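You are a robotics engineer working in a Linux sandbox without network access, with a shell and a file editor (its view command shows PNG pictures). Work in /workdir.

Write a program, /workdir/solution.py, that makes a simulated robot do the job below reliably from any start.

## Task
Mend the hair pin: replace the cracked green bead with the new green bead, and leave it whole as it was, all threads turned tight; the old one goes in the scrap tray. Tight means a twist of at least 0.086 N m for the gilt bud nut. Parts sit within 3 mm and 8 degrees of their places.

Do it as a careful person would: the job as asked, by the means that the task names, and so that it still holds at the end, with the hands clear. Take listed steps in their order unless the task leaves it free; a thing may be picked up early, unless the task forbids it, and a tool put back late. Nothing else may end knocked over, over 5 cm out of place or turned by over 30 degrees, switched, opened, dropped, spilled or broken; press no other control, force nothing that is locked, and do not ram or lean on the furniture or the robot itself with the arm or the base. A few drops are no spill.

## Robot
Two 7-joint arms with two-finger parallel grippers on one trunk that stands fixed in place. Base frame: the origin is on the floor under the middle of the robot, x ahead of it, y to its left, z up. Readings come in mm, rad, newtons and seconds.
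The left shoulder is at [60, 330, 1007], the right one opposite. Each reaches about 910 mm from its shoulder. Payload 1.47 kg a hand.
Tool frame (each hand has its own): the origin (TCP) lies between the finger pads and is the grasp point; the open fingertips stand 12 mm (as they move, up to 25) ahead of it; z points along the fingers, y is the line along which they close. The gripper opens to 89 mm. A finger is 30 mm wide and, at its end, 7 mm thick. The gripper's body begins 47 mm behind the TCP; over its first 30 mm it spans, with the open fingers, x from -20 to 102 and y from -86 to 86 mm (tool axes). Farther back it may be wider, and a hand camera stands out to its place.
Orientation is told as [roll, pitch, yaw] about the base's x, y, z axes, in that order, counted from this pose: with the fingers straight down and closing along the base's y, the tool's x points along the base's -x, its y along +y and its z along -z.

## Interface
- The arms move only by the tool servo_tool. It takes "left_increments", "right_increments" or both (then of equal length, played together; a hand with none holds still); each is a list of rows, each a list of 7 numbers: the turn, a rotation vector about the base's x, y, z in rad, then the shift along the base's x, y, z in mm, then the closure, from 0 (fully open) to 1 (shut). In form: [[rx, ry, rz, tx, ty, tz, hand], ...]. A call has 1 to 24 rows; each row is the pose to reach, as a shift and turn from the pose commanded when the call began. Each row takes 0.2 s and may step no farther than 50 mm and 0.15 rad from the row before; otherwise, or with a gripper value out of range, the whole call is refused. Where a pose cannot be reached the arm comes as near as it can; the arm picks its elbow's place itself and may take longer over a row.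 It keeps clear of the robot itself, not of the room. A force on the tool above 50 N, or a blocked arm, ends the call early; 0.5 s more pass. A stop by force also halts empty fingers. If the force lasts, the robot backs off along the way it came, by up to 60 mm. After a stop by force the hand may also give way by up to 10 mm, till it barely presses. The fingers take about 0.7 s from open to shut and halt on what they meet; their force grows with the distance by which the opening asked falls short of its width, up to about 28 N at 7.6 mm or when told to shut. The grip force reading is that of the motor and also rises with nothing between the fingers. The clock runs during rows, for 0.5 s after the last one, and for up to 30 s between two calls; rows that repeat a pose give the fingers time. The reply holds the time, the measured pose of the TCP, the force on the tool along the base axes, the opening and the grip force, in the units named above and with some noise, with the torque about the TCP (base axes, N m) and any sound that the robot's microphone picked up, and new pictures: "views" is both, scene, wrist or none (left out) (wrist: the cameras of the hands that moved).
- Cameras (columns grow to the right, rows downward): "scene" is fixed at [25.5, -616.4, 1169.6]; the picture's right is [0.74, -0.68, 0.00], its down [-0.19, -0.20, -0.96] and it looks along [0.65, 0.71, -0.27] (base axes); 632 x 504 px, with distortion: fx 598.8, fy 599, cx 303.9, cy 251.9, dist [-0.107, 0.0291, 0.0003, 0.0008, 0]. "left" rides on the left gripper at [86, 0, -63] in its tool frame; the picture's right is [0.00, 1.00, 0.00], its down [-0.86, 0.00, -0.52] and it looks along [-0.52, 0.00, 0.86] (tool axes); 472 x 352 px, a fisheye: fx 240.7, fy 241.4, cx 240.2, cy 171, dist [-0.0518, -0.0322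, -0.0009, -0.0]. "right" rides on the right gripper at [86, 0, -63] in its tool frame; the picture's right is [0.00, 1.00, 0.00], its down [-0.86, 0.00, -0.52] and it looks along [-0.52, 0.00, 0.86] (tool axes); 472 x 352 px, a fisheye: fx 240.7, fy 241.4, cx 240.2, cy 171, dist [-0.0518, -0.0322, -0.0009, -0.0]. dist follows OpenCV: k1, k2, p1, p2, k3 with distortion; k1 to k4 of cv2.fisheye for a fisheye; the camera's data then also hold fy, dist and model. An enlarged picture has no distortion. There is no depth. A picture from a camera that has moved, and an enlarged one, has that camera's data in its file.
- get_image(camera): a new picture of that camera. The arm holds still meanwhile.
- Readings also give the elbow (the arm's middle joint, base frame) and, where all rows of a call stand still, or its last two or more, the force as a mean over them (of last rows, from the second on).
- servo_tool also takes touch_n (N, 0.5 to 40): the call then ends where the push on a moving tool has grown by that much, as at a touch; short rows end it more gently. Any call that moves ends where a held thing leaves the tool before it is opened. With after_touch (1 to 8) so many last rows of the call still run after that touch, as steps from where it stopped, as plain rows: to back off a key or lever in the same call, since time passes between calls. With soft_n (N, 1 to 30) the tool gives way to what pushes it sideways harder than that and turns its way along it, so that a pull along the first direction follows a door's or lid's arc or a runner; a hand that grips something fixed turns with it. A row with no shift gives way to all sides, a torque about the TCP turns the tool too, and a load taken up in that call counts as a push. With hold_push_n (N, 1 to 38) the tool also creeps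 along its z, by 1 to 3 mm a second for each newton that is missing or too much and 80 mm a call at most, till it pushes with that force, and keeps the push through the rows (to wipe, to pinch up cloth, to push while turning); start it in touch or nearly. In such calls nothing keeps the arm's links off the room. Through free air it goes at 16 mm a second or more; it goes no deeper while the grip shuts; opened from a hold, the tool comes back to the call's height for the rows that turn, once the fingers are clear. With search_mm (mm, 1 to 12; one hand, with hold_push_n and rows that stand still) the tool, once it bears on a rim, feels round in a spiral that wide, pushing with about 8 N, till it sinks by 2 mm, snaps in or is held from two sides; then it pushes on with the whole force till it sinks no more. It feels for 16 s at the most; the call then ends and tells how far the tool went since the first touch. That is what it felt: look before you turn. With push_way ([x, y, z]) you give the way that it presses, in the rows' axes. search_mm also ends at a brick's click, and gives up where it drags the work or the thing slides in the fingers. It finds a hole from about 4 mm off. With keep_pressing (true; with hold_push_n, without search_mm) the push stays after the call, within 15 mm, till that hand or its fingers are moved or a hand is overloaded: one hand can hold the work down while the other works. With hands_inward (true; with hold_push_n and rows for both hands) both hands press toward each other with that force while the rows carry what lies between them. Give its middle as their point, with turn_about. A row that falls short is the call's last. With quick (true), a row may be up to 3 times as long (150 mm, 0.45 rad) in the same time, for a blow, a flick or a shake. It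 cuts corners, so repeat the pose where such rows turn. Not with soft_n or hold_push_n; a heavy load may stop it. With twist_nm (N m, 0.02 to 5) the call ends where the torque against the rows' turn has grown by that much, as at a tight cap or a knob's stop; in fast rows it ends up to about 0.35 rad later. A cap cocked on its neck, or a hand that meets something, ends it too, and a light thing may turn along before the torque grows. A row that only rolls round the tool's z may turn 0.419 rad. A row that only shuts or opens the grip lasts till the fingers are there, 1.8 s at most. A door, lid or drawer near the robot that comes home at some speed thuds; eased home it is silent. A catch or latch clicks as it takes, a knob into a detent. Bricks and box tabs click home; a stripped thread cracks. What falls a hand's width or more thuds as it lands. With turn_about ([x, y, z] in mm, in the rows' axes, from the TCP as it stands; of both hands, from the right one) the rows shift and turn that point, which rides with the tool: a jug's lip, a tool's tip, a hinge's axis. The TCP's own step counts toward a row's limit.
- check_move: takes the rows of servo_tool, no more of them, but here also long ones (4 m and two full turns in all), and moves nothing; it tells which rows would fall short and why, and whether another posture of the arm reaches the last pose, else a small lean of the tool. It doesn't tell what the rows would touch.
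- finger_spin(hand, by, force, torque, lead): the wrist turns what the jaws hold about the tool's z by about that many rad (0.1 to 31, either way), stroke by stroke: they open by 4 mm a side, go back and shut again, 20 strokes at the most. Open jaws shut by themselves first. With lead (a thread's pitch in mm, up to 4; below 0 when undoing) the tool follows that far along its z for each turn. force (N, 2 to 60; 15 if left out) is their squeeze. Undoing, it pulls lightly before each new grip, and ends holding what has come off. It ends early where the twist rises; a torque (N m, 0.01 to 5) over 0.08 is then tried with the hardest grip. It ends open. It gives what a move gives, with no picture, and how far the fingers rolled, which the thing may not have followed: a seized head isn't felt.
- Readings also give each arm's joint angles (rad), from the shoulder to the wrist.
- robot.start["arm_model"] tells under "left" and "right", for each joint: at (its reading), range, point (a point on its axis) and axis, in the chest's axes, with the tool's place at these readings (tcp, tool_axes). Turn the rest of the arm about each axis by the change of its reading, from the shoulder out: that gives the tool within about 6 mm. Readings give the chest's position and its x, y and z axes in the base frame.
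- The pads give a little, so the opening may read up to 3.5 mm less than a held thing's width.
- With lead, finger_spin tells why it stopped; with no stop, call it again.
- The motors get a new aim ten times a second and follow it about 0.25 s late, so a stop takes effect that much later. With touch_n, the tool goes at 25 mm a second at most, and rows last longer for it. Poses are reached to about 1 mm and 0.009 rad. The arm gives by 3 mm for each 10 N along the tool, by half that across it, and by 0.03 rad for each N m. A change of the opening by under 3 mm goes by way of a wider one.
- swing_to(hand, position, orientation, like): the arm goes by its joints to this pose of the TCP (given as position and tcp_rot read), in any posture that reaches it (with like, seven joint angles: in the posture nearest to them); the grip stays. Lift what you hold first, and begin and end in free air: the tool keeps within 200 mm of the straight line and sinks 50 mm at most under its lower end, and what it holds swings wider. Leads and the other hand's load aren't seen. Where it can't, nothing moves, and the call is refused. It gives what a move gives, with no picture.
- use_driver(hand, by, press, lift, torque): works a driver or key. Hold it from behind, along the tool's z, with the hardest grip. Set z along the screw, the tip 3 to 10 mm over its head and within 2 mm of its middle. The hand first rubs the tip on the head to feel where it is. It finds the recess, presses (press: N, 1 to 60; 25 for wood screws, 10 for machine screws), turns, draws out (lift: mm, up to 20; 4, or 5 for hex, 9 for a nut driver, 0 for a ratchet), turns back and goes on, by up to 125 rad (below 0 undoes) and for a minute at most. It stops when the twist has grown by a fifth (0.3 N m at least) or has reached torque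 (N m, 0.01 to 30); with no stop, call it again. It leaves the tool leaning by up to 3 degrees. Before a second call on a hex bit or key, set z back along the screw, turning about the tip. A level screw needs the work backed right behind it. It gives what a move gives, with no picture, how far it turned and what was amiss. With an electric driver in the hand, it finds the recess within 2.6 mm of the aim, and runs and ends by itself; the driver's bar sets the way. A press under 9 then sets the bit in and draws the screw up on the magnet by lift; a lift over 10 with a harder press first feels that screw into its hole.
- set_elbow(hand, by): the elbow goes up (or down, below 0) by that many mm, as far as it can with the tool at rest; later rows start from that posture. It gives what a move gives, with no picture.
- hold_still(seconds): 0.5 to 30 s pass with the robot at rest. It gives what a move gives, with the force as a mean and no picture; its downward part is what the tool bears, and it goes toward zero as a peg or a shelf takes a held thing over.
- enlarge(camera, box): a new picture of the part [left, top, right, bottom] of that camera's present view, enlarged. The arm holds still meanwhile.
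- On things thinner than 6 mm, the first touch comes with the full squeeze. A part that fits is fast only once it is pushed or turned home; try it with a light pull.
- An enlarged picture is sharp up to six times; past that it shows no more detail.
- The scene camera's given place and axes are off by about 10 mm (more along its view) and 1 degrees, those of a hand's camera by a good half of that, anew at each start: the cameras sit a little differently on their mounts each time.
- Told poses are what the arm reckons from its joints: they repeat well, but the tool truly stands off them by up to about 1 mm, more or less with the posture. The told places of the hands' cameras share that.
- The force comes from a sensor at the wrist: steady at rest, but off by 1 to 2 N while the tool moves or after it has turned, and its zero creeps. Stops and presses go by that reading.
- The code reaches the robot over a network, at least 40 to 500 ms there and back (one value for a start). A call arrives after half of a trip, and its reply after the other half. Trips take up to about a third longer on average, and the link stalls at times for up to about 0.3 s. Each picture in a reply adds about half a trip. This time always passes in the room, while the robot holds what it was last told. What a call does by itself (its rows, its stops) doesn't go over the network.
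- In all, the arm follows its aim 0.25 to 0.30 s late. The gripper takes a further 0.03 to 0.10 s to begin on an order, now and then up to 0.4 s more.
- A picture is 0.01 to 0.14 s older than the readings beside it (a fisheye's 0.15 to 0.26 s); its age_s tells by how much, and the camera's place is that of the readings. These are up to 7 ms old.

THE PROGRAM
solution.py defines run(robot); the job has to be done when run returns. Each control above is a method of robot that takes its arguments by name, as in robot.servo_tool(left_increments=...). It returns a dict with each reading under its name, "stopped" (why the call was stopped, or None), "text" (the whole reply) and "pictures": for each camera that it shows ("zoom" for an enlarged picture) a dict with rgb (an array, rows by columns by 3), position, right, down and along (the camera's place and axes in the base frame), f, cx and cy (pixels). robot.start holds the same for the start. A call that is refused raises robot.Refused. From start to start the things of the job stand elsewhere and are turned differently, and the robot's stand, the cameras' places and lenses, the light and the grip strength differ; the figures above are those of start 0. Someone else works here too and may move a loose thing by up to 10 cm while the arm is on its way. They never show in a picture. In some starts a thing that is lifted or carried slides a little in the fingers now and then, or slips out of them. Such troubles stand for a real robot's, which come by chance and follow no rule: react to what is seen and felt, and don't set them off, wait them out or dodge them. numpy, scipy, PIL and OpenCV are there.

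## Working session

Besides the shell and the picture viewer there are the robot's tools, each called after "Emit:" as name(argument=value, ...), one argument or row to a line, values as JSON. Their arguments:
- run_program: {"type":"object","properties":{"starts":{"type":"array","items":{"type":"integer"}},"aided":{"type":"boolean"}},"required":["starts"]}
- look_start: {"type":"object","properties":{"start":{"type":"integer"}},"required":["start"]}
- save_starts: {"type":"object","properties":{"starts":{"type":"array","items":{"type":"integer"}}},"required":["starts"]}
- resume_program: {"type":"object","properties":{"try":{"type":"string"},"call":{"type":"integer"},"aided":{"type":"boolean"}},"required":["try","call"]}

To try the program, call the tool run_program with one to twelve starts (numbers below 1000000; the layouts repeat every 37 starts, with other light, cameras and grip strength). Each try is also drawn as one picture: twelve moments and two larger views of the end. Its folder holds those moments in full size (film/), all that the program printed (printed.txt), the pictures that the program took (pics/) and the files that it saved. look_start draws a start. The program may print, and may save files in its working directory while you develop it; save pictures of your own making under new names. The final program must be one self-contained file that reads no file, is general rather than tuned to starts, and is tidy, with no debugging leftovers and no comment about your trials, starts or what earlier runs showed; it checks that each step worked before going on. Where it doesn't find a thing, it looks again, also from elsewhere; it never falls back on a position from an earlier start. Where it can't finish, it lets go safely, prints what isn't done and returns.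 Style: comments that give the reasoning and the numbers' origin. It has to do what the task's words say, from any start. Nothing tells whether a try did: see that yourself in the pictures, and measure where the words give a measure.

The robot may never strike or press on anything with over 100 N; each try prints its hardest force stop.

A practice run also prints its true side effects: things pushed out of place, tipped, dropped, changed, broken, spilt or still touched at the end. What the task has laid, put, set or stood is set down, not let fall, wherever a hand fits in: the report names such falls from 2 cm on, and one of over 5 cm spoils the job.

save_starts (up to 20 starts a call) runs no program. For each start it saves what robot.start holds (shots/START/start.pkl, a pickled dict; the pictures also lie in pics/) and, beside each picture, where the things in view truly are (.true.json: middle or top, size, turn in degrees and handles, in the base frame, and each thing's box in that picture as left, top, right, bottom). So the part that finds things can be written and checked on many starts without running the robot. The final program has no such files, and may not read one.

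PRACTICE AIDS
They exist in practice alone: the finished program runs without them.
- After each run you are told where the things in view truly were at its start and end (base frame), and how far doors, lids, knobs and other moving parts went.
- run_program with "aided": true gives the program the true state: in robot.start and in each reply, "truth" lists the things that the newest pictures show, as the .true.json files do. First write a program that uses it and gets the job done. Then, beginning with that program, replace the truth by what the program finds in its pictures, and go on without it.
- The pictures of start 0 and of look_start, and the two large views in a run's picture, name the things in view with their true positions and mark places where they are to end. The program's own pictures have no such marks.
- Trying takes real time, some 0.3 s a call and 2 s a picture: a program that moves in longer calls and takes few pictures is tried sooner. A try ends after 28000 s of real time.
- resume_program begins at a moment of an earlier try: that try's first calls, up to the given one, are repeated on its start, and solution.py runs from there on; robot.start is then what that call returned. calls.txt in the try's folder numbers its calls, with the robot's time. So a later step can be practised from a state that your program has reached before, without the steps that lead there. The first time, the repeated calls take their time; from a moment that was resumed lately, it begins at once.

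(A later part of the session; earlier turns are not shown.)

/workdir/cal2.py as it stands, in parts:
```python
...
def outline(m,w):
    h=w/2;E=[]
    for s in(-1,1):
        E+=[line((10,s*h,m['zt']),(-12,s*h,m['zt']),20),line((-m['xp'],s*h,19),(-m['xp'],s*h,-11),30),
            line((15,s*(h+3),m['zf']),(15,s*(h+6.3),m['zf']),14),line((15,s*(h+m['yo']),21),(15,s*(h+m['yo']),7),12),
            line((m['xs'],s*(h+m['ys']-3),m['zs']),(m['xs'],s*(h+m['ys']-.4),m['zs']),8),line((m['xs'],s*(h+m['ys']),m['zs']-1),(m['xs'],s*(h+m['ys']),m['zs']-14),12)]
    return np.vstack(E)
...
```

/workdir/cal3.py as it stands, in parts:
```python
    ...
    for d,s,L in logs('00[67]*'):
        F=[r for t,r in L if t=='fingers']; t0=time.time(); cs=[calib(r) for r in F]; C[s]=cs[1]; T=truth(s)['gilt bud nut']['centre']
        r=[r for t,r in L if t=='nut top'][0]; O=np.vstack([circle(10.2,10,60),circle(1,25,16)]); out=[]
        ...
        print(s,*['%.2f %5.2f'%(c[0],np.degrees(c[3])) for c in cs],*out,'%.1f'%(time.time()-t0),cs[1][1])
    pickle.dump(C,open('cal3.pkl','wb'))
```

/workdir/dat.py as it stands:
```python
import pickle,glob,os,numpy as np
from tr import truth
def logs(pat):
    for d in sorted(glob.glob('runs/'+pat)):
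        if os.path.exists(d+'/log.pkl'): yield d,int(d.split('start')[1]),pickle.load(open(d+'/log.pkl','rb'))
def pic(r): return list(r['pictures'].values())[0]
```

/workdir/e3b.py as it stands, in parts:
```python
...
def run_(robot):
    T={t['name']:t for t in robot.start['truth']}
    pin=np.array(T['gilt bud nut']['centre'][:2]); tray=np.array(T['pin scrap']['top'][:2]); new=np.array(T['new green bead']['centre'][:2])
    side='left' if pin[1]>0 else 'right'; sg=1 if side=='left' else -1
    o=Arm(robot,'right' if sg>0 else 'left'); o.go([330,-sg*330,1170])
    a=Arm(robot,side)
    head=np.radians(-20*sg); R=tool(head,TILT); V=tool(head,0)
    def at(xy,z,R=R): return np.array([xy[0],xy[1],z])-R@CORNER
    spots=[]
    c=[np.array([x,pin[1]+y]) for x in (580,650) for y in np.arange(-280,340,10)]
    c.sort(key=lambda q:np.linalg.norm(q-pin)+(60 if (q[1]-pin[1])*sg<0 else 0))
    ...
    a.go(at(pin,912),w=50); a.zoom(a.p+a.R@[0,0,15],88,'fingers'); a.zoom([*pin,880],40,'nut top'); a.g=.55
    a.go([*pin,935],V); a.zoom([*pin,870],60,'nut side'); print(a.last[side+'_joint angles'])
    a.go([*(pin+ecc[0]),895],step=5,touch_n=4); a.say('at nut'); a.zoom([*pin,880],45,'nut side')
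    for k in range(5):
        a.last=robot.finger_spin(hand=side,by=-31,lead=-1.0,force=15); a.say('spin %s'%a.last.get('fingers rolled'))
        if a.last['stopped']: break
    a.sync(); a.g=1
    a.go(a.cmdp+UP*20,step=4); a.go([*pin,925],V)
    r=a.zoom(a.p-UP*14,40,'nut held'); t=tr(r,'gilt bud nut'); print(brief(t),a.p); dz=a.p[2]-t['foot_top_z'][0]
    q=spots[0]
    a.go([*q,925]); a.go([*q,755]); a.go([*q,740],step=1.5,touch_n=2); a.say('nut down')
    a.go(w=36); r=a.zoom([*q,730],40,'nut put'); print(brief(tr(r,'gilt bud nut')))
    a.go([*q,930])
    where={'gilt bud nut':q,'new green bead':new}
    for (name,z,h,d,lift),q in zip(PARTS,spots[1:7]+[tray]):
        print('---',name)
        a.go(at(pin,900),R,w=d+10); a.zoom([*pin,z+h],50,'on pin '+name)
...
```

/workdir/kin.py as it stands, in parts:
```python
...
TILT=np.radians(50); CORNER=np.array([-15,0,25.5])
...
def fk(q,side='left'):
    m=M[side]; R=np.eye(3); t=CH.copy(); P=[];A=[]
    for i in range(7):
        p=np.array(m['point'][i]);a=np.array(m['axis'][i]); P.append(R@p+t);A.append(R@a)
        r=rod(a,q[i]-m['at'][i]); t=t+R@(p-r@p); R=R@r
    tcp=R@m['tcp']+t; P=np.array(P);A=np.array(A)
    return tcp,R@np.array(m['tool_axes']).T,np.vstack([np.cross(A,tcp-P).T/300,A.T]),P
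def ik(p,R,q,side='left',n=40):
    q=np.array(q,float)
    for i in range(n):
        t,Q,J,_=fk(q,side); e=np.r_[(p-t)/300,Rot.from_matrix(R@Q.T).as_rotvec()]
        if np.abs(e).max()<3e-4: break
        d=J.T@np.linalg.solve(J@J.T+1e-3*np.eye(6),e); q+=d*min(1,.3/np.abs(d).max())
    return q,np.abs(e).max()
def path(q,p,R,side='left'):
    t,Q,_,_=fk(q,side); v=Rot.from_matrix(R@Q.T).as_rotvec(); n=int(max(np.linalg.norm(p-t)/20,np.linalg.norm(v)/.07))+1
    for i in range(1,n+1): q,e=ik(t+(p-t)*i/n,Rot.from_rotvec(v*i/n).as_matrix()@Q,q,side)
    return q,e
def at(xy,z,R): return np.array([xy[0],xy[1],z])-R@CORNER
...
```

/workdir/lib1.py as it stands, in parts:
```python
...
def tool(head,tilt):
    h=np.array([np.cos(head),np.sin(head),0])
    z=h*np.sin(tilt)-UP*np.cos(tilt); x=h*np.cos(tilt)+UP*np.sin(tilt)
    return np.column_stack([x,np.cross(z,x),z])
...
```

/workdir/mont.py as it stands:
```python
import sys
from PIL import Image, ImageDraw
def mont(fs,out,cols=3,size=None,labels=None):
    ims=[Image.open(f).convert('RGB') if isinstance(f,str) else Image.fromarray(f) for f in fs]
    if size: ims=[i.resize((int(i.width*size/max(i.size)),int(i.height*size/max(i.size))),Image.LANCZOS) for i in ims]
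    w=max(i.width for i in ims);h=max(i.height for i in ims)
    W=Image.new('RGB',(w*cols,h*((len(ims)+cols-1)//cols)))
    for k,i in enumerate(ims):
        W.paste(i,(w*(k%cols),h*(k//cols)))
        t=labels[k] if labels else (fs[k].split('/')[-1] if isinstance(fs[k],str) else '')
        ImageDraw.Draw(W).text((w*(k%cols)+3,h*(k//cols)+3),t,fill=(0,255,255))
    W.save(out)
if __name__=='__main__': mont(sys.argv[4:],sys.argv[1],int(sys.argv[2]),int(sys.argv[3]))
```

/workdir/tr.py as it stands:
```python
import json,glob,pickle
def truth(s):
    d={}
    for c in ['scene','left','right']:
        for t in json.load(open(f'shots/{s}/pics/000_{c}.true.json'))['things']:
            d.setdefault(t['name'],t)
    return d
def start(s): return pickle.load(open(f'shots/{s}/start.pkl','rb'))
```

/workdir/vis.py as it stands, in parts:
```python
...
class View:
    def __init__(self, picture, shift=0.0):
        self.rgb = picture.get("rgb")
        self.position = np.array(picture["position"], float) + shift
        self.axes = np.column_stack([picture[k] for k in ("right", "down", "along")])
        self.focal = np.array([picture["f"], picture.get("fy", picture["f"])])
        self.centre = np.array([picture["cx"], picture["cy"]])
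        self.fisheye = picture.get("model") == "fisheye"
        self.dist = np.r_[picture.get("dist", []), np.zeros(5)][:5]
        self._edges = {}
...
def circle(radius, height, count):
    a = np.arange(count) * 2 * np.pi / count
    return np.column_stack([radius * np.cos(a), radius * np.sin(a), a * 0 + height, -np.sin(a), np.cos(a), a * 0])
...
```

```bash
cd /workdir && cat > v.py <<'E'
from kin import *
np.set_printoptions(precision=2,suppress=True,linewidth=170)
T2=np.radians(25)
for off,like in ((22,[-.1,.6,.8,1.8,-1.2,.9,1.0]),(22,[0,.9,1.1,1.8,-1.3,1.1,.9])):
 for py in (20,120,180):
  def hd(xy): return np.arctan2(xy[1]-330,xy[0]-60)+np.radians(off)
  def pose(xy,z,t=TILT):
      R=tool(hd(xy),t); return (at(xy,z,R) if t else np.array([*xy,z])),R
  pin=np.array([675,py]); q,e=ik(*pose(pin-[140,0],950,T2),like); Q=[q]; E=[]; print('pin',py,'hub',q,fk(q)[3][3].round())
  def go(*a,say=None):
      global q
      q,e=path(q,*pose(*a)); Q.append(q); E.append(fk(q)[3][3])
      if e>2e-3 or say: print('  ',say,q,'%.3f'%e,fk(q)[3][3].round())
  go(pin+[-140,170],930,T2); go(pin+[-140,-170],930,T2); go(pin+[-50,120],900); go(pin+[-50,120],720); go(pin,915,say='pin'); go(pin,915,0,say='vert')
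  go(pin+[-60,130],915,0); go(pin+[-60,130],745,0,say='nut');go(pin+[-60,130],915,0)
  for s in [(-10,130),(-10,-130),(-10,200),(-80,200),(-80,-130),(-10,-200),(15,-200),(-120,330)]*2:
      go(pin,900);go(pin,800);go(pin,900);go(pin+np.array(s)*80/np.hypot(*s),900);go(pin+s,765);go(pin+s,721);go(pin+s,765);go(pin+np.array(s)*80/np.hypot(*s),900)
  go(pin,915,say='pin'); go(pin,915,0,say='vert'); Q=np.array(Q); print('  min',Q.min(0),'max',Q.max(0),np.min(E,0).round(),np.max(E,0).round())
E
timeout 500 python3 v.py | sed 's/array//g' | cut -c1-170
```

```text
pin 20 hub [-0.52  0.2   1.2   2.04 -0.59  0.7   0.83] [ 152.  327. 1290.]
   pin [-0.17  0.52  0.79  1.84 -1.63  0.59  1.65] 0.000 [ 242.  323. 1242.]
   vert [ 0.11  1.06  0.91  0.82 -0.76  1.52  0.64] 0.000 [ 325.  259. 1123.]
   nut [-0.39  0.94  0.87  1.69 -0.86  0.94  0.89] 0.000 [ 312.  390. 1153.]
   pin [-0.02  0.46  0.6   1.84 -1.56  0.5   1.65] 0.000 [ 230.  304. 1250.]
   vert [ 0.15  1.02  0.79  0.83 -0.65  1.48  0.61] 0.000 [ 320.  254. 1130.]
  min [-0.7  -0.25  0.39  0.82 -2.4   0.42  0.39] max [0.41 1.25 1.2  2.46 0.06 1.52 2.7 ] [  54.  189. 1057.] [ 325.  390. 1298.]
pin 120 hub [-0.66 -0.17  1.09  2.24 -0.04  0.58  0.46] [  67.  277. 1300.]
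   pin [-0.41  0.41  0.86  1.99 -1.66  0.55  1.72] 0.000 [ 212.  353. 1262.]
   vert [-0.23  0.9   0.98  1.19 -0.72  1.39  0.73] 0.000 [ 312.  343. 1165.]
   nut [-0.6   0.88  0.87  1.8  -0.86  0.89  0.91] 0.000 [ 286.  437. 1168.]
   pin [-0.27  0.36  0.69  1.99 -1.62  0.48  1.73] 0.000 [ 204.  336. 1267.]
   vert [-0.18  0.86  0.87  1.2  -0.63  1.36  0.69] 0.000 [ 307.  334. 1174.]
  min [-0.74 -0.29  0.45  1.19 -2.39  0.38  0.38] max [0.17 1.09 1.11 2.42 0.07 1.39 2.65] [  49.  253. 1106.] [ 332.  437. 1298.]
pin 180 hub [-0.57 -0.24  0.9   2.32  0.02  0.57  0.41] [  50.  275. 1299.]
   pin [-0.56  0.36  0.9   2.05 -1.67  0.53  1.76] 0.000 [ 195.  366. 1270.]
   vert [-0.39  0.85  1.01  1.31 -0.71  1.35  0.75] 0.000 [ 298.  379. 1178.]
   nut [-0.72  0.86  0.87  1.83 -0.86  0.88  0.92] 0.000 [ 270.  461. 1172.]
   pin [-0.44  0.32  0.76  2.05 -1.64  0.48  1.76] 0.000 [ 191.  352. 1274.]
   vert [-0.35  0.81  0.92  1.31 -0.64  1.32  0.72] 0.000 [ 294.  370. 1186.]
  min [-0.87 -0.27  0.49  1.31 -2.37  0.37  0.41] max [0.02 1.03 1.14 2.43 0.02 1.35 2.59] [  55.  277. 1124.] [ 331.  461. 1300.]
pin 20 hub [-0.7   0.54  1.52  1.99 -1.    0.93  1.07] [ 211.  388. 1257.]
   pin [-0.34  0.64  1.03  1.84 -1.73  0.72  1.63] 0.000 [ 260.  352. 1226.]
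   vert [ 0.07  1.11  1.07  0.81 -0.91  1.57  0.68] 0.000 [ 330.  264. 1115.]
   nut [-0.49  1.06  1.03  1.68 -1.03  1.05  0.97] 0.000 [ 318.  416. 1128.]
   pin [-0.24  0.56  0.89  1.84 -1.67  0.64  1.64] 0.000 [ 249.  334. 1237.]
   vert [ 0.09  1.08  0.98  0.81 -0.82  1.54  0.66] 0.000 [ 327.  261. 1120.]
  min [-1.36  0.31  0.68  0.81 -2.4   0.53  0.66] max [ 0.31  1.32  1.85  2.48 -0.81  1.57  2.58] [ 140.  206. 1044.] [ 337.  465. 1279.]
pin 120 hub [-1.17  0.48  1.78  2.17 -0.94  0.88  1.07] [ 155.  426. 1272.]
   pin [-0.58  0.52  1.09  1.99 -1.73  0.67  1.7 ] 0.000 [ 225.  383. 1249.]
   vert [-0.27  0.98  1.12  1.18 -0.85  1.45  0.77] 0.000 [ 319.  354. 1152.]
   nut [-0.7   0.99  1.01  1.79 -1.01  0.99  0.99] 0.000 [ 288.  462. 1146.]
   pin [-0.47  0.44  0.94  1.99 -1.68  0.58  1.72] 0.000 [ 215.  361. 1259.]
   vert [-0.24  0.93  1.02  1.19 -0.76  1.41  0.74] 0.000 [ 314.  347. 1161.]
  min [-1.65  0.19  0.67  1.18 -2.39  0.45  0.74] max [ 0.08  1.15  1.93  2.44 -0.76  1.45  2.55] [  96.  272. 1092.] [ 340.  487. 1290.]
pin 180 hub [-1.4   0.53  1.9   2.24 -0.97  0.9   1.1 ] [ 131.  452. 1269.]
   pin [-0.76  0.51  1.18  2.06 -1.75  0.69  1.73] 0.000 [ 209.  405. 1254.]
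   vert [-0.45  0.95  1.17  1.29 -0.86  1.43  0.81] 0.000 [ 307.  394. 1161.]
   nut [-0.83  1.    1.04  1.81 -1.04  1.    1.  ] 0.000 [ 269.  492. 1144.]
   pin [-0.64  0.41  1.01  2.05 -1.7   0.58  1.75] 0.000 [ 199.  379. 1265.]
   vert [-0.41  0.89  1.08  1.3  -0.77  1.38  0.77] 0.000 [ 302.  385. 1172.]
  min [-1.77  0.19  0.71  1.29 -2.38  0.46  0.77] max [-0.07  1.1   1.93  2.38 -0.77  1.43  2.49] [  76.  312. 1108.] [ 340.  495. 1291.]
```

```bash
cd /workdir && cat > src/a_head.py <<'E'
"""Mends the hair pin.

One arm unscrews the bud nut, lifts the parts off the pin one by one and stands them on the
bench, puts the cracked bead in the scrap tray, threads the new bead and the other parts back
in their old order and turns the nut tight.

Beads are handled with the hand leaning by 50 degrees. The hand's camera then looks straight
down on the fingers' lowest corners, which do the gripping, so a part, its bore and the pin
all show as circles right at the grip. Lengths are in mm; heights count from the bench top.
"""
from dataclasses import dataclass

import cv2
import numpy as np
from scipy.ndimage import gaussian_filter, maximum_filter
from scipy.spatial.transform import Rotation


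@dataclass(frozen=True)
class Part:
    name: str
    colour: str
    seat: float    # height of its underside when it is on the pin
    height: float
    width: float   # diameter where it is gripped
    span: float    # greatest diameter
    lift: float    # how far above its underside the fingers end


# Sizes as measured in the hand camera's pictures and between the fingers. The lift lets the
# pads reach some 4 mm past a bead's equator, and keeps them above a ring's petals.
NUT = Part("gilt bud nut", "gilt", 150, 25, 22, 22, 1.0)
BLUE = Part("blue bead", "blue", 138, 12, 16, 16, 1.2)
SMALL_RING = Part("small petal ring", "gilt", 127, 11, 14, 39, 5.0)
WHITE = Part("white bead", "white", 115, 12, 17, 17, 1.2)
LARGE_RING = Part("large petal ring", "gilt", 104, 11, 14, 55, 5.0)
RED = Part("red bead", "red", 88, 16, 21, 21, 1.5)
FLUTED = Part("fluted gilt bead", "gilt", 78, 10, 18, 18, 1.2)
CRACKED = Part("cracked green bead", "green", 58, 20, 26, 26, 4.0)
NEW = Part("new green bead", "green", 58, 20, 26, 26, 2.0)
BEADS_AND_RINGS = (BLUE, SMALL_RING, WHITE, LARGE_RING, RED, FLUTED)  # from the top down

PIN_TIP = 159.0
VISE_TOP = 36.0
BORE_RADIUS, CHAMFER_RADIUS = 2.35, 3.4
NUT_RIM, NUT_RIM_RADIUS, NUT_TIP_RADIUS = 10.0, 10.8, 1.0  # its cone stands on a fluted collar
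THREAD_LENGTH, THREAD_LEAD = 7.0, 1.0
TIGHT = 0.13  # N m: half as much again as the 0.086 asked for, to outweigh the sensor's error
TRAY_LENGTH, TRAY_WIDTH, TRAY_RIM, TRAY_FLOOR = 90.0, 70.0, 20.0, 4.0

UP = np.array([0.0, 0.0, 1.0])
FINGERS_DOWN = np.diag([-1.0, 1.0, -1.0])  # the tool's axes at roll = pitch = yaw = 0
FULL_OPENING = 89.7
FINGERTIP = np.array([0.0, 0.0, 25.5])     # tool frame, at the openings used for gripping
CORNER = np.array([-15.0, 0.0, 25.5])      # the fingertip's corner away from the camera
LEAN = np.radians(50)                      # puts the camera, at [86, 0, -63], over CORNER
SURVEY_LEAN = np.radians(25)               # the camera then faces the bench about squarely
HOVER = 40.0                               # clear of all that stands on the bench
TRIES = 5

# With the elbow out and the hand pointing a little outward of the line from the shoulder, the
# wrist stays bent, away from its singular pose, over the whole bench. The arms mirror each
# other, so the same angles serve both.
POSTURE = [-0.9, 0.55, 1.6, 2.1, -1.0, 0.9, 1.1]
OUTWARD = np.radians(22)


class Setback(Exception):
    """A step did not work."""


E
cat > src/b_vision.py <<'E'
# ---------------------------------------------------------------------------------- pictures

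def unit(vector):
    return vector / np.linalg.norm(vector)


def distance(a, b):
    return np.linalg.norm(np.subtract(a, b), axis=-1)


def direction(angle):
    return np.array([np.cos(angle), np.sin(angle)])


def ramp(value, zero_at, one_at):
    return np.clip((value - zero_at) / (one_at - zero_at), 0, 1).astype(np.float32)


def grid(xs, ys):
    return np.stack(np.meshgrid(xs, ys, indexing="ij"), -1)


def raised(xy, z):
    """Points of the plane, lifted to z."""
    xy = np.asarray(xy, float)
    return np.concatenate([xy, np.full((*xy.shape[:-1], 1), z)], -1)


def peak(scores):
    return np.unravel_index(scores.argmax(), scores.shape)


# A tone is (log red/green, log green/blue, log green), so that a colour cast or another
# exposure only shifts it. This is the bench's wood in a light that leaves the tray neutral.
WOOD = np.array([0.24, 0.29, 4.5])


def tones(rgb):
    red, green, blue = np.moveaxis(np.log(rgb.astype(np.float32) + 6), -1, 0)
    return np.stack([red - green, green - blue, green], -1)


def likeness(tone, colour):
    """From 0 to 1: how well tones answer to a colour's name."""
    redder, yellower, light = np.moveaxis(tone, -1, 0)
    if colour == "green":
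        return ramp(redder, 0.0, -0.4) * ramp(yellower, 0.0, 0.2)
    if colour == "blue":
        return ramp(np.maximum(yellower, yellower + redder), -0.05, -0.4)
    if colour == "red":
        return ramp(redder, 0.4, 0.75) * ramp(yellower, 0.55, 0.3)
    if colour == "gilt":
        return ramp(yellower, 0.4, 0.65) * ramp(redder, 0.7, 0.5)
    if colour == "wood":
        return ramp(distance(tone[..., :2], WOOD[:2]), 0.22, 0.12)
    # White and grey differ from the black fingers only in lightness.
    darkest = WOOD[2] + {"white": 0.0, "grey": -0.55}[colour]
    return ramp(np.hypot(redder, yellower), 0.24, 0.12) * ramp(light, darkest, darkest + 0.25)


class View:
    """A picture with its camera."""

    def __init__(self, picture):
        self.rgb = picture["rgb"]
        self.position = np.array(picture["position"], float)
        self.axes = np.column_stack([picture[key] for key in ("right", "down", "along")])
        self.focal = np.array([picture["f"], picture.get("fy", picture["f"])])
        self.centre = np.array([picture["cx"], picture["cy"]])
        self.fisheye = picture.get("model") == "fisheye"
        self.dist = np.r_[picture.get("dist", []), np.zeros(5)]
        self.cast = np.zeros(3)
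        self.edge_maps = {}

    def pixels(self, points):
        local = (points - self.position) @ self.axes
        sideways = np.linalg.norm(local[..., :2], axis=-1, keepdims=True) + 1e-9
        angle = np.arctan2(sideways, local[..., 2:])
        if self.fisheye:
            radius = angle * np.polyval([*self.dist[3::-1], 1], angle ** 2)
        else:
            radius = np.tan(angle) * np.polyval([*self.dist[[4, 1, 0]], 1], np.tan(angle) ** 2)
        pixels = local[..., :2] / sideways * radius * self.focal + self.centre
        return np.where(angle < 1.15, pixels, -1e4)  # farther out the lens formulas fold back

    def ray(self, pixel):
        """The line of sight of a pixel of an enlarged picture, which has no distortion."""
        return unit(self.axes @ np.r_[(pixel - self.centre) / self.focal, 1.0])

    def tones_at(self, points):
        pixels = self.pixels(points).astype(np.float32)
        return tones(cv2.remap(self.rgb, pixels, None, cv2.INTER_LINEAR)) - self.cast

    def shows(self, colour, points):
        """How much of a colour is seen at each point of a two-way table of points."""
        return likeness(self.tones_at(points), colour)

    def edges(self, blur):
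        """Edges as complex numbers: twice the gradient's angle, and a strength that levels off
        at 1, so that neither the contrast nor which side is the lighter matters much."""
        if blur not in self.edge_maps:
            image = cv2.GaussianBlur(np.sqrt(self.rgb.astype(np.float32) + 10), (0, 0), blur)
            down, right = np.gradient(image, axis=(0, 1))
            strength = np.sqrt((right ** 2 + down ** 2).sum(2)) + 1e-6
            doubled = ((right + 1j * down) ** 2).sum(2)
            self.edge_maps[blur] = doubled / (strength * (strength + 0.5 / blur))
        return self.edge_maps[blur]

    def slide(self, outline, origin, reach, blur=1.5):
        """Slides an outline over the picture by up to reach mm. Returns its origin's pixel
        where it agrees best with the edges, and that agreement (1 at the most)."""
        points, tangents = outline[:, :3] + origin, outline[:, 3:]
        pixels = self.pixels(points)
        along = (self.pixels(points + 0.05 * tangents) - pixels) @ [1, 1j]
        weights = -np.exp(-2j * np.angle(along)).astype(np.complex64) / len(points)
        margin = int(reach * self.focal[0] / distance(origin, self.position)) + 2
        size = 2 * margin + 1
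        edges = np.pad(self.edges(blur), size)
        scores = np.zeros((size, size), np.float32)
        for (u, v), weight in zip(np.round(pixels).astype(int) + size - margin, weights):
            if 0 <= u < edges.shape[1] - size and 0 <= v < edges.shape[0] - size:
                scores += (edges[v:v + size, u:u + size] * weight).real
        v, u = peak(scores)
        return self.pixels(origin) + [u - margin, v - margin], float(scores[v, u])

    def fit_level(self, outline, origin, reach):
        """Where a thing of known height stands, and how well it fits there."""
        for span in (reach, 1.0):  # the second pass has the perspective right
            pixel, score = self.slide(outline, origin, span)
            ray = self.ray(pixel)
            origin = self.position + ray * (origin[2] - self.position[2]) / ray[2]
        return origin, score

    def fit_free(self, outline, origin, reach, depths, blur=1.2):
        """The same for a thing whose distance has to come from its size in the picture."""
        away = unit(origin - self.position)
        fits = [(*self.slide(outline, origin + away * d, reach, blur), d) for d in depths]
        pixel, score, depth = max(fits, key=lambda fit: fit[1])
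        return self.position + self.ray(pixel) * (distance(origin, self.position) + depth), score


# An outline is a table of edge points, each with its tangent: [x, y, z, tx, ty, tz].

def line(start, end, count):
    tangent = unit(np.subtract(end, start))
    return np.column_stack([np.linspace(start, end, count), np.tile(tangent, (count, 1))])


def arc(radius, z, count, middle=0.0, half_angle=np.pi):
    cos, sin = direction(middle + half_angle * np.linspace(-1, 1, count, endpoint=False))
    return np.column_stack([radius * cos, radius * sin, np.full(count, z), -sin, cos, 0 * cos])


def finger_outline(opening):
    """The fingers as their camera sees them, in the tool frame, when about 50 mm apart."""
    lines = []
    for side in (-1, 1):
        pad, back, knuckle = side * (opening / 2 + np.array([0.0, 7.3, 14.1]))
        lines += [line((10, pad, 21.2), (-12, pad, 21.2), 20),
                  line((-14.5, pad, 17), (-14.5, pad, -11), 30),
                  line((15, pad + 3 * side, 21.3), (15, back - side, 21.3), 14),
                  line((15, back, 19), (15, back, 7), 12),
                  line((7.5, knuckle - 3 * side, 11.5), (7.5, knuckle - 0.4 * side, 11.5), 8),
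                  line((7.5, knuckle, 10.5), (7.5, knuckle, -2.5), 12)]
    return np.vstack(lines)


def part_outline(part, to_camera):
    """An upright part's edges, counted from the middle of its underside."""
    if part is not NUT:
        girth = part.height if part.span > part.width else part.height / 2  # hub top or equator
        return np.vstack([arc(part.width / 2 - 0.1, girth, 30 if part is FLUTED else 80),
                          arc(CHAMFER_RADIUS, part.height, 30), arc(BORE_RADIUS, part.height, 40)])
    # Seen aslant, the cone hides the rim behind the two lines where the sight grazes it.
    facing = np.arctan2(to_camera[1], to_camera[0])
    taper = (NUT_RIM_RADIUS - NUT_TIP_RADIUS) / (NUT.height - NUT_RIM)
    grazing = np.arccos(max(-1.0, -taper * to_camera[2] / (np.hypot(*to_camera[:2]) + 1e-6)))
    edges = [arc(NUT_RIM_RADIUS, NUT_RIM, 60, facing, grazing), arc(NUT_TIP_RADIUS, NUT.height, 30)]
    if grazing < np.pi:
        edges += [line(raised(NUT_RIM_RADIUS * way, NUT_RIM), raised(NUT_TIP_RADIUS * way, NUT.height), 25)
                  for way in (direction(facing - grazing), direction(facing + grazing))]
    return np.vstack(edges)


def find_upright(view, part, guess, reach):
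    """The middle of the part's underside, if it stands upright near the guess; else None."""
    base, score = view.fit_level(part_outline(part, view.position - guess), guess, reach)
    face = base + arc(5.5, 0.8 * part.height, 24)[None, :, :3]
    # True fits score about 0.6; wood grain and glints reach half of that at the most.
    return base if score > 0.35 and view.shows(part.colour, face).mean() > 0.4 else None


def find_stack(views, plane, levels, slack):
    """Finds the upright row of gilt, blue, gilt, red and green that the hair pin is; the
    leaflet's drawings are too small to match it. Each view may be off by slack cells.
    Returns the pin's place, the bench's level and the mean vote of the views."""
    total = 0.0
    for view in views:
        votes = np.ones((len(levels), *plane.shape[:2]), np.float32)
        for part in (NUT, BLUE, LARGE_RING, RED, CRACKED):
            # From above, each part's top is hidden by the next: its colour shows low down.
            votes *= [view.shows(part.colour, raised(plane, level + part.seat + 2)) + 0.05
                      for level in levels]
        total = total + gaussian_filter(maximum_filter(votes ** 0.2, 2 * slack + 1), 2)
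    level, row, column = peak(total)
    return plane[row, column], levels[level], total.max() / len(views)


class BenchMap:
    """Views of the bench redrawn as from straight above. Whatever stands tall, the hand too,
    lands elsewhere on the map in each view; only what is low agrees among them."""

    CELL = 2.0

    def __init__(self, views, pin, level):
        self.views, self.level = views, level
        self.plane = pin + grid(np.arange(-230, 160, self.CELL), np.arange(-480, 480, self.CELL))
        self.wood = self.layers("wood", 0).max(0)
        self.bare = cv2.medianBlur((self.wood > 0.5).astype(np.uint8), 3)

    def layers(self, colour, height):
        points = raised(self.plane, self.level + height)
        return np.array([view.shows(colour, points) for view in self.views])

    def offsets(self, reach):
        steps = np.arange(-(reach // self.CELL), reach // self.CELL + 1) * self.CELL
        return grid(steps, steps)

    @staticmethod
    def share(layer, shape):
        """The layer's mean under a shape, for every place of the shape."""
        return cv2.filter2D(layer, -1, np.float32(shape / shape.sum()), borderType=cv2.BORDER_REPLICATE)

    def room(self):
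        """How far bare wood reaches round each cell."""
        return cv2.distanceTransform(self.bare, cv2.DIST_L2, 5) * self.CELL

    def tray(self, near=None):
        """The middle of a grey oblong of the tray's size with wood round it, or None."""
        grey = self.layers("grey", TRAY_RIM / 2).max(0) * (1 - self.wood)
        best = np.zeros_like(grey)
        offsets = self.offsets(TRAY_LENGTH)
        for turn in np.radians(np.arange(0, 180, 7.5)):
            outside = np.maximum(abs(offsets @ direction(turn)) - TRAY_LENGTH / 2,
                                 abs(offsets @ direction(turn + np.pi / 2)) - TRAY_WIDTH / 2)
            inner = self.share(grey - self.wood, outside < 0)
            best = np.maximum(best, inner * self.share(self.wood, (outside > 2) & (outside < 14)))
        # A corner of the leaflet or of the floor has wood on two sides only, and stays under
        # one half. From close by, the hand hides some of the wood round the tray too.
        if near is not None:
            best = best + 0.2 * (distance(self.plane, near) < 15)
        return self.plane[peak(best)] if best.max() > 0.5 else None

    def patches(self, part):
        """Places with a patch of the part's colour and size, the likeliest first."""
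        outside = distance(self.offsets(part.span / 2 + 12), 0) - part.span / 2
        inner, outer = outside < -1, (outside > 3) & (outside < 11)
        scores = np.array([np.clip(self.share(layer, inner) - 1.5 * self.share(layer, outer), 0, 1)
                           for layer in self.layers(part.colour, part.height / 2)])
        score = scores.mean(0) * (1 - self.share(self.wood, outside < -part.span / 4))
        score *= 0.5 + 0.5 * self.share(self.wood, outer)
        tops = (score == maximum_filter(score, 11)) & (score > 0.15)
        return self.plane[tops][np.argsort(-score[tops])]


E
cat > t_vis.py <<'E'
import sys,pickle,time
exec(open('src/a_head.py').read()+open('src/b_vision.py').read())
from dat import logs,pic; from tr import truth,start
np.set_printoptions(precision=2,suppress=True,linewidth=170)
C=pickle.load(open('cal3.pkl','rb'))
def view(r,c,cast=0):
    v=View(pic(r)); v.position+=r['R']@c[1]; v.axes=r['R']@c[2]@r['R'].T@v.axes; v.cast=v.cast+cast; return v
PN={p.name:p for p in (NUT,NEW,CRACKED)+BEADS_AND_RINGS}
if sys.argv[1]=='coarse':
  for s in range(37):
    S=start(s);T=truth(s)['gilt bud nut']['centre'];t0=time.time()
    xy,lv,sc=find_stack([View(p) for p in S['pictures'].values()],grid(np.arange(450,900,4.),np.arange(-500,500,4.)),np.arange(660,790,4.),3)
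    print(s,xy-T[:2],lv-720,'%.2f'%sc,end=' | ')
  print(time.time()-t0)
else:
  for d,s,L in logs('00[67]*'):
    T=truth(s); pin=np.array(T['gilt bud nut']['centre'][:2]); V=[view(r,C[s]) for t,r in L if t=='survey']
    cast=np.median(np.vstack([v.tones_at(raised(pin+grid(np.arange(-100,30,5),np.arange(-250,250,5)),720)).reshape(-1,3) for v in V]),0)-WOOD
    for v in V: v.cast=cast
    t0=time.time(); xy,lv,sc=find_stack(V,pin+grid(np.arange(-70,70,2.),np.arange(-50,50,2.)),np.arange(670,770,2.),0)
    M=BenchMap(V,pin,720); tr=M.tray(); P=M.patches(NEW)
    print(s,xy-pin,lv-720,'%.2f'%sc,'tray',None if tr is None else tr-T['pin scrap']['top'][:2],'new',(P-T['new green bead']['centre'][:2]).round().tolist(),[len(M.patches(p)) for p in (NUT,)+BEADS_AND_RINGS],'%.1f'%(time.time()-t0))
    o=[]
    for t,r in L:
        if s not in(13,23,24,27) and t!='nut top': continue
        for pre in('on pin ','seated ','lies ','over ','put ','nut '):
            if t.startswith(pre):
                p=PN.get(t[len(pre):],NUT); v=view(r,C[s],cast); tt=[x for x in r['truth'] if x['name']==p.name]
                if not tt: continue
                g=np.r_[tt[0]['centre'][:2],tt[0]['foot_top_z'][0]]
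                b,sc=v.fit_level(part_outline(p,v.position-g),g+[2,-2,0],6); col=v.shows(p.colour,b+arc(5.5,.8*p.height,24)[None,:,:3]).mean()
                if p is NUT or sc<.5 or col<.8 or distance(b,g)>2: o.append('%s %s %.2f %.1f'%(t[:14],(b-g)[:2].round(1),sc,col))
    print('    ',' | '.join(o))
E
python3 t_vis.py coarse; python3 t_vis.py map
```

```text
0 [-17.  -6.] 4.0 0.71 | 1 [7. 0.] -4.0 0.70 | 2 [ 7. -4.] 0.0 0.67 | 3 [15. -4.] -16.0 0.70 | 4 [-1. -4.] 4.0 0.51 | 5 [ 3. -4.] 4.0 0.67 | 6 [-21.   0.] 20.0 0.64 | 7 [11.  0.] 0.0 0.50 | 8 [15.  0.] -20.0 0.57 | 9 [11.  4.] -12.0 0.54 | 10 [-41. -12.] 32.0 0.49 | 11 [-5.  8.] 16.0 0.47 | 12 [-13.   4.] 0.0 0.55 | 13 [-1. -6.] 8.0 0.60 | 14 [11. -8.] 4.0 0.63 | 15 [ 3. -4.] -4.0 0.69 | 16 [19. -8.] -12.0 0.56 | 17 [-1.  0.] 20.0 0.54 | 18 [-21.   2.] 16.0 0.58 | 19 [-17.  -4.] 12.0 0.61 | 20 [ 7. -4.] 8.0 0.57 | 21 [7. 8.] 4.0 0.58 | 22 [-25.   0.] 0.0 0.61 | 23 [7. 0.] -4.0 0.59 | 24 [-17.   0.] 16.0 0.62 | 25 [7. 4.] 4.0 0.64 | 26 [  3. -12.] -12.0 0.57 | 27 [11. -4.] 4.0 0.67 | 28 [  7. -12.] -4.0 0.55 | 29 [ 3. -4.] 4.0 0.67 | 30 [-5.  0.] -4.0 0.62 | 31 [ 7. -4.] -8.0 0.71 | 32 [-13.   0.] 16.0 0.56 | 33 [-1.  4.] -12.0 0.59 | 34 [11. -2.] -4.0 0.59 | 35 [-1. -2.] -4.0 0.68 | 36 [-5.  0.] 0.0 0.58 | 1.2241380214691162
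0 [0. 4.] 0.0 0.35 tray [9. 0.] new [[5.0, 4.0], [-13.0, 64.0]] [0, 2, 2, 6, 2, 0, 2] 1.0
     nut top [0.1 1.3] 0.58 1.0
1 [-2.  0.] 0.0 0.34 tray [ 4. -1.] new [[1.0, 2.0], [83.0, -266.0]] [0, 5, 1, 8, 0, 0, 3] 1.0
     nut top [-0.9 -0.5] 0.63 1.0
10 [0. 2.] 2.0 0.33 tray [5. 1.] new [[5.0, 3.0], [85.0, -151.0]] [0, 2, 1, 9, 1, 0, 2] 1.0
     nut top [ 0.7 -0.5] 0.55 1.0
17 [2. 2.] 0.0 0.35 tray [8. 6.] new [[3.0, 6.0], [145.0, -244.0]] [0, 5, 1, 7, 1, 0, 4] 1.0
     nut top [ 2.2 -0.3] 0.46 1.0
20 [0. 2.] 0.0 0.34 tray [3. 3.] new [[3.0, 4.0], [37.0, -96.0]] [1, 5, 2, 7, 1, 0, 4] 1.0
     nut top [0.2 0.1] 0.56 1.0
25 [0. 0.] 0.0 0.33 tray [ 7. -4.] new [[2.0, 1.0], [82.0, -15.0]] [0, 4, 1, 4, 0, 0, 2] 1.0
     nut top [0.1 1.3] 0.41 1.0
28 [-2.  2.] 0.0 0.33 tray [7. 1.] new [[1.0, 3.0], [79.0, -105.0]] [0, 5, 2, 6, 1, 0, 4] 1.0
     nut top [ 0.  -0.4] 0.55 1.0
3 [0. 2.] -4.0 0.32 tray [ 5. -2.] new [[2.0, 2.0], [32.0, 120.0], [30.0, 62.0]] [0, 5, 2, 7, 1, 0, 3] 1.0
     nut top [-0.5 -0.6] 0.59 1.0
32 [ 0. -2.] 0.0 0.32 tray [  9. -10.] new [[3.0, 4.0]] [0, 4, 3, 8, 1, 0, 3] 0.9
     nut top [ 0.3 -1.9] 0.40 1.0
34 [-2.  2.] -2.0 0.32 tray [1. 4.] new [[-2.0, 7.0], [98.0, -233.0], [98.0, -291.0], [98.0, -263.0]] [0, 5, 0, 11, 1, 0, 3] 1.0
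     nut top [-1.3  1.7] 0.50 1.0
6 [0. 0.] 2.0 0.34 tray [ 9. -6.] new [[3.0, 2.0]] [0, 2, 0, 3, 1, 0, 2] 1.0
     nut top [ 0.4 -0.4] 0.57 1.0
8 [2. 0.] -2.0 0.31 tray [ 9. -6.] new [[5.0, 3.0], [105.0, -29.0], [105.0, -59.0], [105.0, -1.0]] [0, 5, 2, 9, 1, 0, 3] 0.9
     nut top [0.7 0.4] 0.55 1.0
11 [-2. -2.] -2.0 0.30 tray [ 1. -4.] new [[0.0, -1.0], [88.0, 97.0], [90.0, 41.0]] [0, 5, 2, 11, 0, 0, 3] 1.0
     nut top [-0.4 -0.6] 0.64 1.0
13 [-2.  2.] -2.0 0.29 tray [3. 0.] new [[0.0, 6.0], [104.0, -204.0], [106.0, -148.0]] [0, 5, 2, 10, 2, 0, 2] 1.0
     nut top [-0.3  0.6] 0.56 1.0 | nut side [0.4 0.1] 0.34 0.6 | nut side [-1.8 -0.2] 0.23 0.4 | nut held [-0.4  0.2] 0.25 0.5 | nut put [0.4 0.3] 0.24 0.6 | on pin small p [-0.8  0.2] 0.47 1.0 | on pin red bea [-0.   3.2] 0.53 0.9 | on pin fluted  [-0.8  1.7] 0.42 0.8 | on pin cracked [0.3 2.4] 0.36 0.8 | put cracked gr [-0.3  0.7] 0.49 1.0 | lies new green [-0.8  0.5] 0.60 0.7 | over new green [0.6 0.4] 0.54 0.7 | seated new gre [0.6 3.6] 0.40 0.9 | seated fluted  [0.6 5.7] 0.39 0.8 | over white bea [-0.2 -0.1] 0.59 0.7 | seated small p [0.2 1.6] 0.48 1.0 | nut lies [-0.1  0.7] 0.30 0.7 | nut over [-3.4  4.7] 0.15 0.3 | nut spun [1.6 5.3] 0.16 0.6
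23 [-2.  0.] -2.0 0.31 tray [1. 1.] new [[0.0, 2.0], [130.0, -132.0], [130.0, -186.0]] [0, 5, 3, 12, 1, 0, 4] 0.9
     nut top [-0.2  0.4] 0.47 1.0 | nut side [0.4 0.7] 0.33 0.6 | nut side [0.3 0.7] 0.31 0.5 | nut held [0.  0.4] 0.30 0.5 | nut put [-0.5  0.1] 0.31 0.6 | on pin fluted  [-0.9  1.4] 0.47 1.0 | on pin cracked [-0.4 -0.3] 0.49 1.0 | put cracked gr [0.5 0.4] 0.53 0.8 | lies new green [-0.5 -0.3] 0.60 0.8 | over new green [-0.  0.] 0.58 0.8 | seated fluted  [0.  0.3] 0.45 1.0 | over red bead [-0.   0.2] 0.64 0.8 | seated red bea [0.  0.5] 0.61 0.8 | over large pet [0.5 0.6] 0.43 1.0 | over white bea [0.1 0.5] 0.56 0.7 | over small pet [-0.2  0. ] 0.47 1.0 | seated small p [-0.3  0.5] 0.50 1.0 | nut lies [-0.9  0.3] 0.39 0.7 | nut over [0.1 0.5] 0.29 0.5 | nut spun [0.7 0.1] 0.25 0.4 | nut spun [-0.1 -0.4] 0.30 0.5 | nut spun [0.5 0.2] 0.36 0.5
24 [0. 0.] -2.0 0.31 tray [ 9. -6.] new [[2.0, 1.0], [82.0, -157.0], [82.0, -211.0]] [0, 2, 2, 5, 0, 0, 3] 1.0
     nut top [ 0. -0.] 0.62 1.0 | nut side [0.1 0.1] 0.21 0.7 | nut side [-0.4 -0.2] 0.31 0.6 | nut held [-1.1 -0.6] 0.29 0.6 | nut put [-1.3 -0.8] 0.31 0.7 | on pin small p [1.1 0.4] 0.44 1.0 | on pin red bea [0.9 0.4] 0.49 0.6 | on pin fluted  [ 0.6 -0.4] 0.35 0.8 | on pin cracked [0.3 0.5] 0.37 0.8 | put cracked gr [0.9 0.1] 0.44 1.0 | lies new green [-0.9 -0.1] 0.59 0.7 | over new green [-0.4  0.2] 0.54 0.8 | seated new gre [0.5 0.6] 0.43 0.8 | over fluted gi [-0.3  0.1] 0.41 1.0 | seated fluted  [ 0.6 -0.4] 0.40 0.8 | over red bead [ 0.4 -0.3] 0.60 0.8 | seated red bea [ 0.9 -1.2] 0.48 0.6 | over large pet [-0.6 -0.1] 0.44 1.0 | over white bea [ 0.8 -0.1] 0.51 0.7 | seated white b [-0.9  1.9] 0.54 1.0 | lies small pet [-0.3 -1.4] 0.82 0.8 | over small pet [ 0.2 -0. ] 0.47 1.0 | seated small p [0.4 1.3] 0.45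 1.0 | nut lies [-1.1 -0.7] 0.25 1.0 | nut over [ 0.1 -1.7] 0.26 0.7 | nut spun [-0.2 -1.3] 0.29 0.7
27 [-2.  4.] 0.0 0.31 tray [0. 2.] new [[0.0, 6.0], [86.0, -170.0], [86.0, -116.0]] [1, 7, 2, 11, 1, 0, 3] 0.9
     nut top [-0.4  0.7] 0.58 1.0 | nut side [-0.6  1. ] 0.36 0.6 | nut side [-3.4  0.1] 0.27 0.4 | nut held [-1.3  0.1] 0.31 0.5 | nut put [-1.5  0.2] 0.31 0.6 | on pin white b [-0.5  2.4] 0.69 1.0 | put white bead [0.5 2. ] 0.74 1.0 | on pin red bea [-0.4  2.4] 0.57 0.8 | on pin fluted  [0.7 0.9] 0.48 0.6 | put fluted gil [-0.4  2. ] 0.68 1.0 | on pin cracked [1.2 2.3] 0.42 1.0 | put cracked gr [-0.2  0.8] 0.60 0.8 | lies new green [-0.9  0.9] 0.63 0.7 | over new green [-0.7  0.5] 0.61 0.8 | seated new gre [0.1 1. ] 0.47 1.0 | seated fluted  [0.1 1.8] 0.44 0.6 | lies red bead [-1.3  1.8] 0.61 0.9 | over red bead [-0.8  1.1] 0.68 0.8 | seated red bea [-0.2  2. ] 0.54 0.8 | over white bea [-0.7  0.7] 0.60 0.7 | seated small p [0.5 2.5] 0.53 1.0 | nut lies [-1.4  1.2] 0.18 0.9 | nut over [-1.9 -0.8] 0.26 0.4 | nut spun [ 1. -1.] 0.34 0.5 | nut spun [ 1.3 -1.2] 0.34 0.5 | nut spun [-0.7  0.5] 0.33 0.5
4 [0. 0.] 0.0 0.33 tray [ 9. -6.] new [[4.0, 1.0], [24.0, -141.0], [24.0, -197.0]] [0, 5, 2, 10, 1, 0, 3] 1.0
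     nut top [0.6 0. ] 0.48 1.0
9 [0. 0.] -2.0 0.27 tray [ 5. -4.] new [[1.0, 5.0], [23.0, -325.0], [23.0, -271.0]] [0, 3, 2, 8, 1, 0, 4] 1.0
     nut top [-0.1 -0.5] 0.52 1.0
```

```bash
cd /workdir && cat > v.py <<'E'
src=open('t_vis.py').read().split("if sys.argv")[0]; exec(src)
from mont import mont
ims=[];D=[]
for d,s,L in logs('007*'):
    if s not in(13,23,24,27): continue
    for t,r in L:
        if t in('nut side','nut held','nut put','nut over','nut lies','nut spun'):
            v=view(r,C[s]); tt=[x for x in r['truth'] if x['name']==NUT.name]
            if tt and tt[0]['tilt']<3: D.append((t,s,v,np.r_[tt[0]['centre'][:2],tt[0]['foot_top_z'][0]]))
for NUT_RIM in (7,8,9,10,11):
    o=[]
    for NUT_RIM_RADIUS in (10.5,10.8,11.1,11.4): o.append(np.mean([v.fit_level(part_outline(NUT,v.position-g),g,3)[1] for t,s,v,g in D]))
    print(NUT_RIM,np.array(o))
NUT_RIM=8;NUT_RIM_RADIUS=11
for t,s,v,g in D[7:15]:
    O=part_outline(NUT,v.position-g); b,sc=v.fit_level(O,g,3); im=v.rgb.copy()
    for u in v.pixels(O[:,:3]+b): cv2.circle(im,tuple(np.round(u).astype(int)),1,(0,255,255),-1)
    ims.append(im)
mont(ims,'pics/a.png',4,400)
E
python3 v.py
```

```text
7 [0.22 0.24 0.26 0.28]
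8 [0.24 0.25 0.27 0.29]
9 [0.25 0.27 0.28 0.3 ]
10 [0.28 0.29 0.3  0.32]
11 [0.34 0.35 0.33 0.32]
```

View /workdir/pics/a.png

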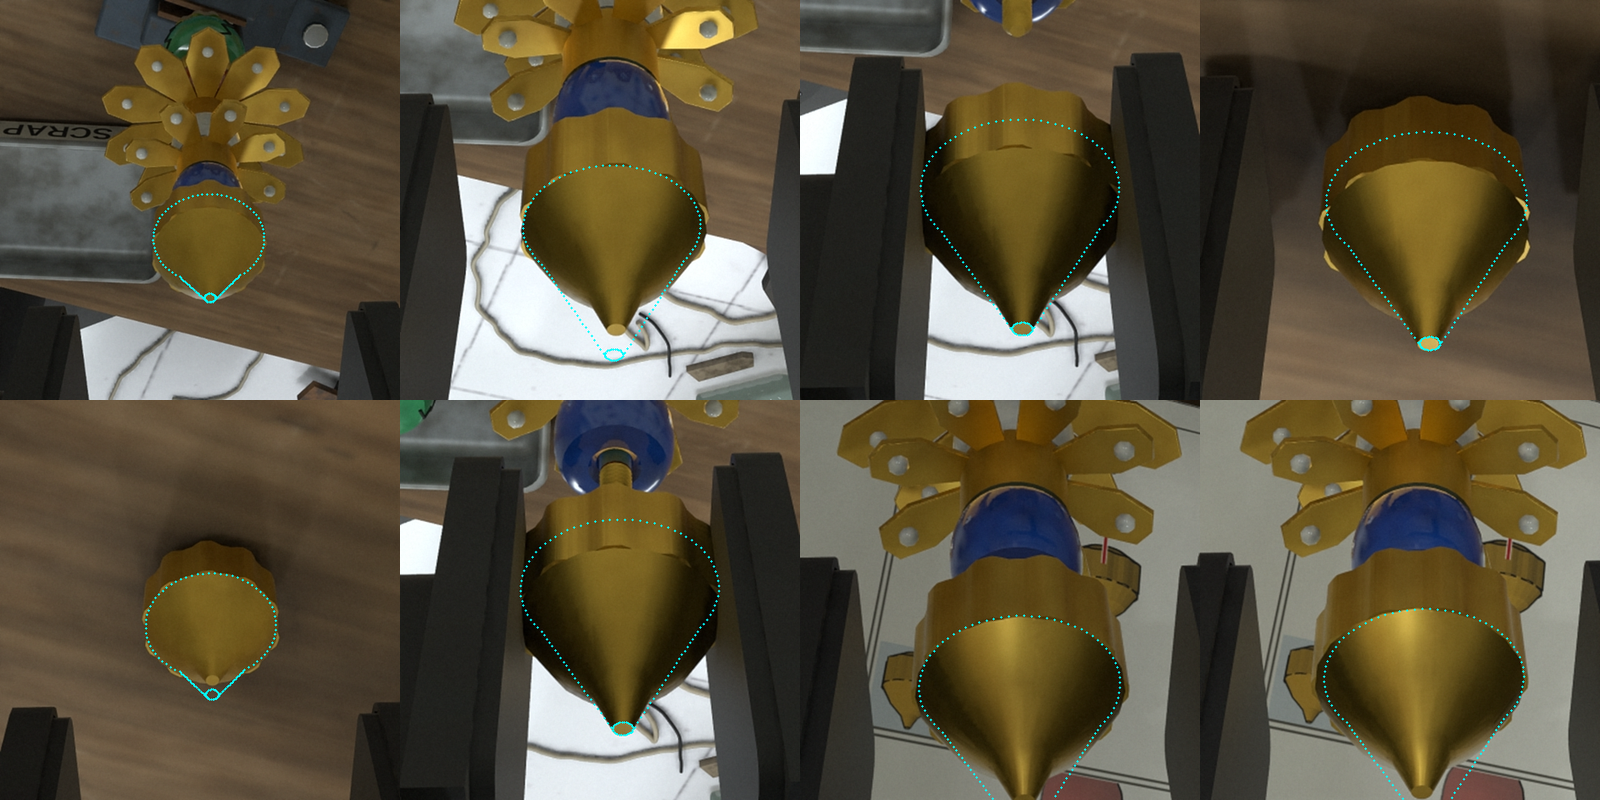

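```bash
cd /workdir && python3 - <<'E'
s=open('src/b_vision.py').read()
a=s.index("    # Seen aslant, the cone hides"); b=s.index("def find_upright")
s=s[:a]+'''    tip = arc(NUT_TIP_RADIUS, NUT.height, 30)
    if unit(to_camera)[2] > 0.9:
        return np.vstack([tip, arc(NUT_RIM_RADIUS, NUT_RIM, 70)])
    # Seen aslant, the far side of the rim is hidden and the collar's lower edge shows instead.
    facing = np.arctan2(to_camera[1], to_camera[0])
    return np.vstack([tip, arc(NUT_RIM_RADIUS, NUT_RIM, 50, facing, 1.8),
                      arc(NUT.width / 2, 0.0, 20, facing, 1.0)])


'''+s[b:]
s=s.replace('''        grey = self.layers("grey", TRAY_RIM / 2).max(0) * (1 - self.wood)
''','''        # It is widest at the rim, so its outline is truest on a plane just below that.
        wood, grey = (self.layers(colour, TRAY_RIM - 5).max(0) for colour in ("wood", "grey"))
        grey *= 1 - wood
''').replace("inner = self.share(grey - self.wood, outside < 0)","inner = self.share(grey - wood, outside < 0)").replace("inner * self.share(self.wood, (outside > 2)","inner * self.share(wood, (outside > 2)")
open('src/b_vision.py','w').write(s)
s=open('v.py').read().replace("(7,8,9,10,11)","(11,11.5,12,12.5,13,13.5)").replace("(10.5,10.8,11.1,11.4)","(10.2,10.4,10.6,10.8,11)").replace("NUT_RIM=8;NUT_RIM_RADIUS=11","NUT_RIM=12;NUT_RIM_RADIUS=10.6")
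s+='''
for t,s,v,g in D:
    b,sc=v.fit_level(part_outline(NUT,v.position-g),g+[2,2,0],8); h=unit((v.position-g)*[1,1,0]); print(t[4:],s,'%.1f %.1f %.2f'%((b-g)@h,np.cross(h,b-g)[2],sc),end=' | ')
'''
open('v.py','w').write(s)
E
python3 v.py; python3 t_vis.py map | grep -o "tray [^n]*" | tr '\n' ' '
```

```text
11 [0.25 0.28 0.31 0.31 0.28]
11.5 [0.21 0.27 0.32 0.35 0.34]
12 [0.19 0.22 0.27 0.34 0.36]
12.5 [0.19 0.21 0.24 0.28 0.31]
13 [0.2  0.22 0.23 0.25 0.26]
13.5 [0.2  0.23 0.25 0.25 0.24]
side 13 0.1 0.4 0.41 | side 13 0.8 -0.3 0.32 | held 13 -0.1 0.1 0.27 | put 13 0.4 0.8 0.28 | lies 13 0.1 0.5 0.35 | over 13 -10.7 9.5 0.11 | spun 13 3.7 7.8 0.16 | side 23 0.6 0.6 0.29 | side 23 0.6 0.7 0.39 | held 23 0.3 0.3 0.30 | put 23 -0.3 0.4 0.36 | lies 23 -0.3 0.6 0.44 | over 23 0.2 0.6 0.29 | spun 23 1.2 0.0 0.24 | spun 23 0.7 0.2 0.27 | spun 23 0.7 0.5 0.34 | side 24 0.2 0.0 0.29 | side 24 -0.1 -0.1 0.25 | held 24 -1.1 -0.2 0.17 | put 24 -0.9 -0.2 0.23 | lies 24 -0.9 -0.1 0.27 | over 24 -0.5 -1.6 0.16 | spun 24 -0.9 -1.3 0.21 | side 27 0.1 1.2 0.24 | side 27 -1.1 0.7 0.26 | held 27 -1.0 0.7 0.22 | put 27 -1.1 0.8 0.34 | lies 27 -1.7 1.0 0.31 | over 27 -0.3 0.5 0.23 | spun 27 -0.1 1.4 0.23 | spun 27 -0.1 1.5 0.23 | spun 27 -0.4 0.5 0.32 | tray [3. 4.]  tray [0. 1.]  tray [3. 3.]  tray [4. 4.]  tray [1. 3.]  tray [3. 0.]  tray [1. 1.]  tray [-1.  2.]  tray [ 3. -4.]  tray [-3.  4.]  tray [3. 0.]  tray [3. 0.]  tray [ 1. -2.]  tray [-3.  4.]  tray [-1.  1.]  tray [3. 0.]  tray [0. 4.]  tray [ 3. -2.]  tray [1. 0.]  
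```

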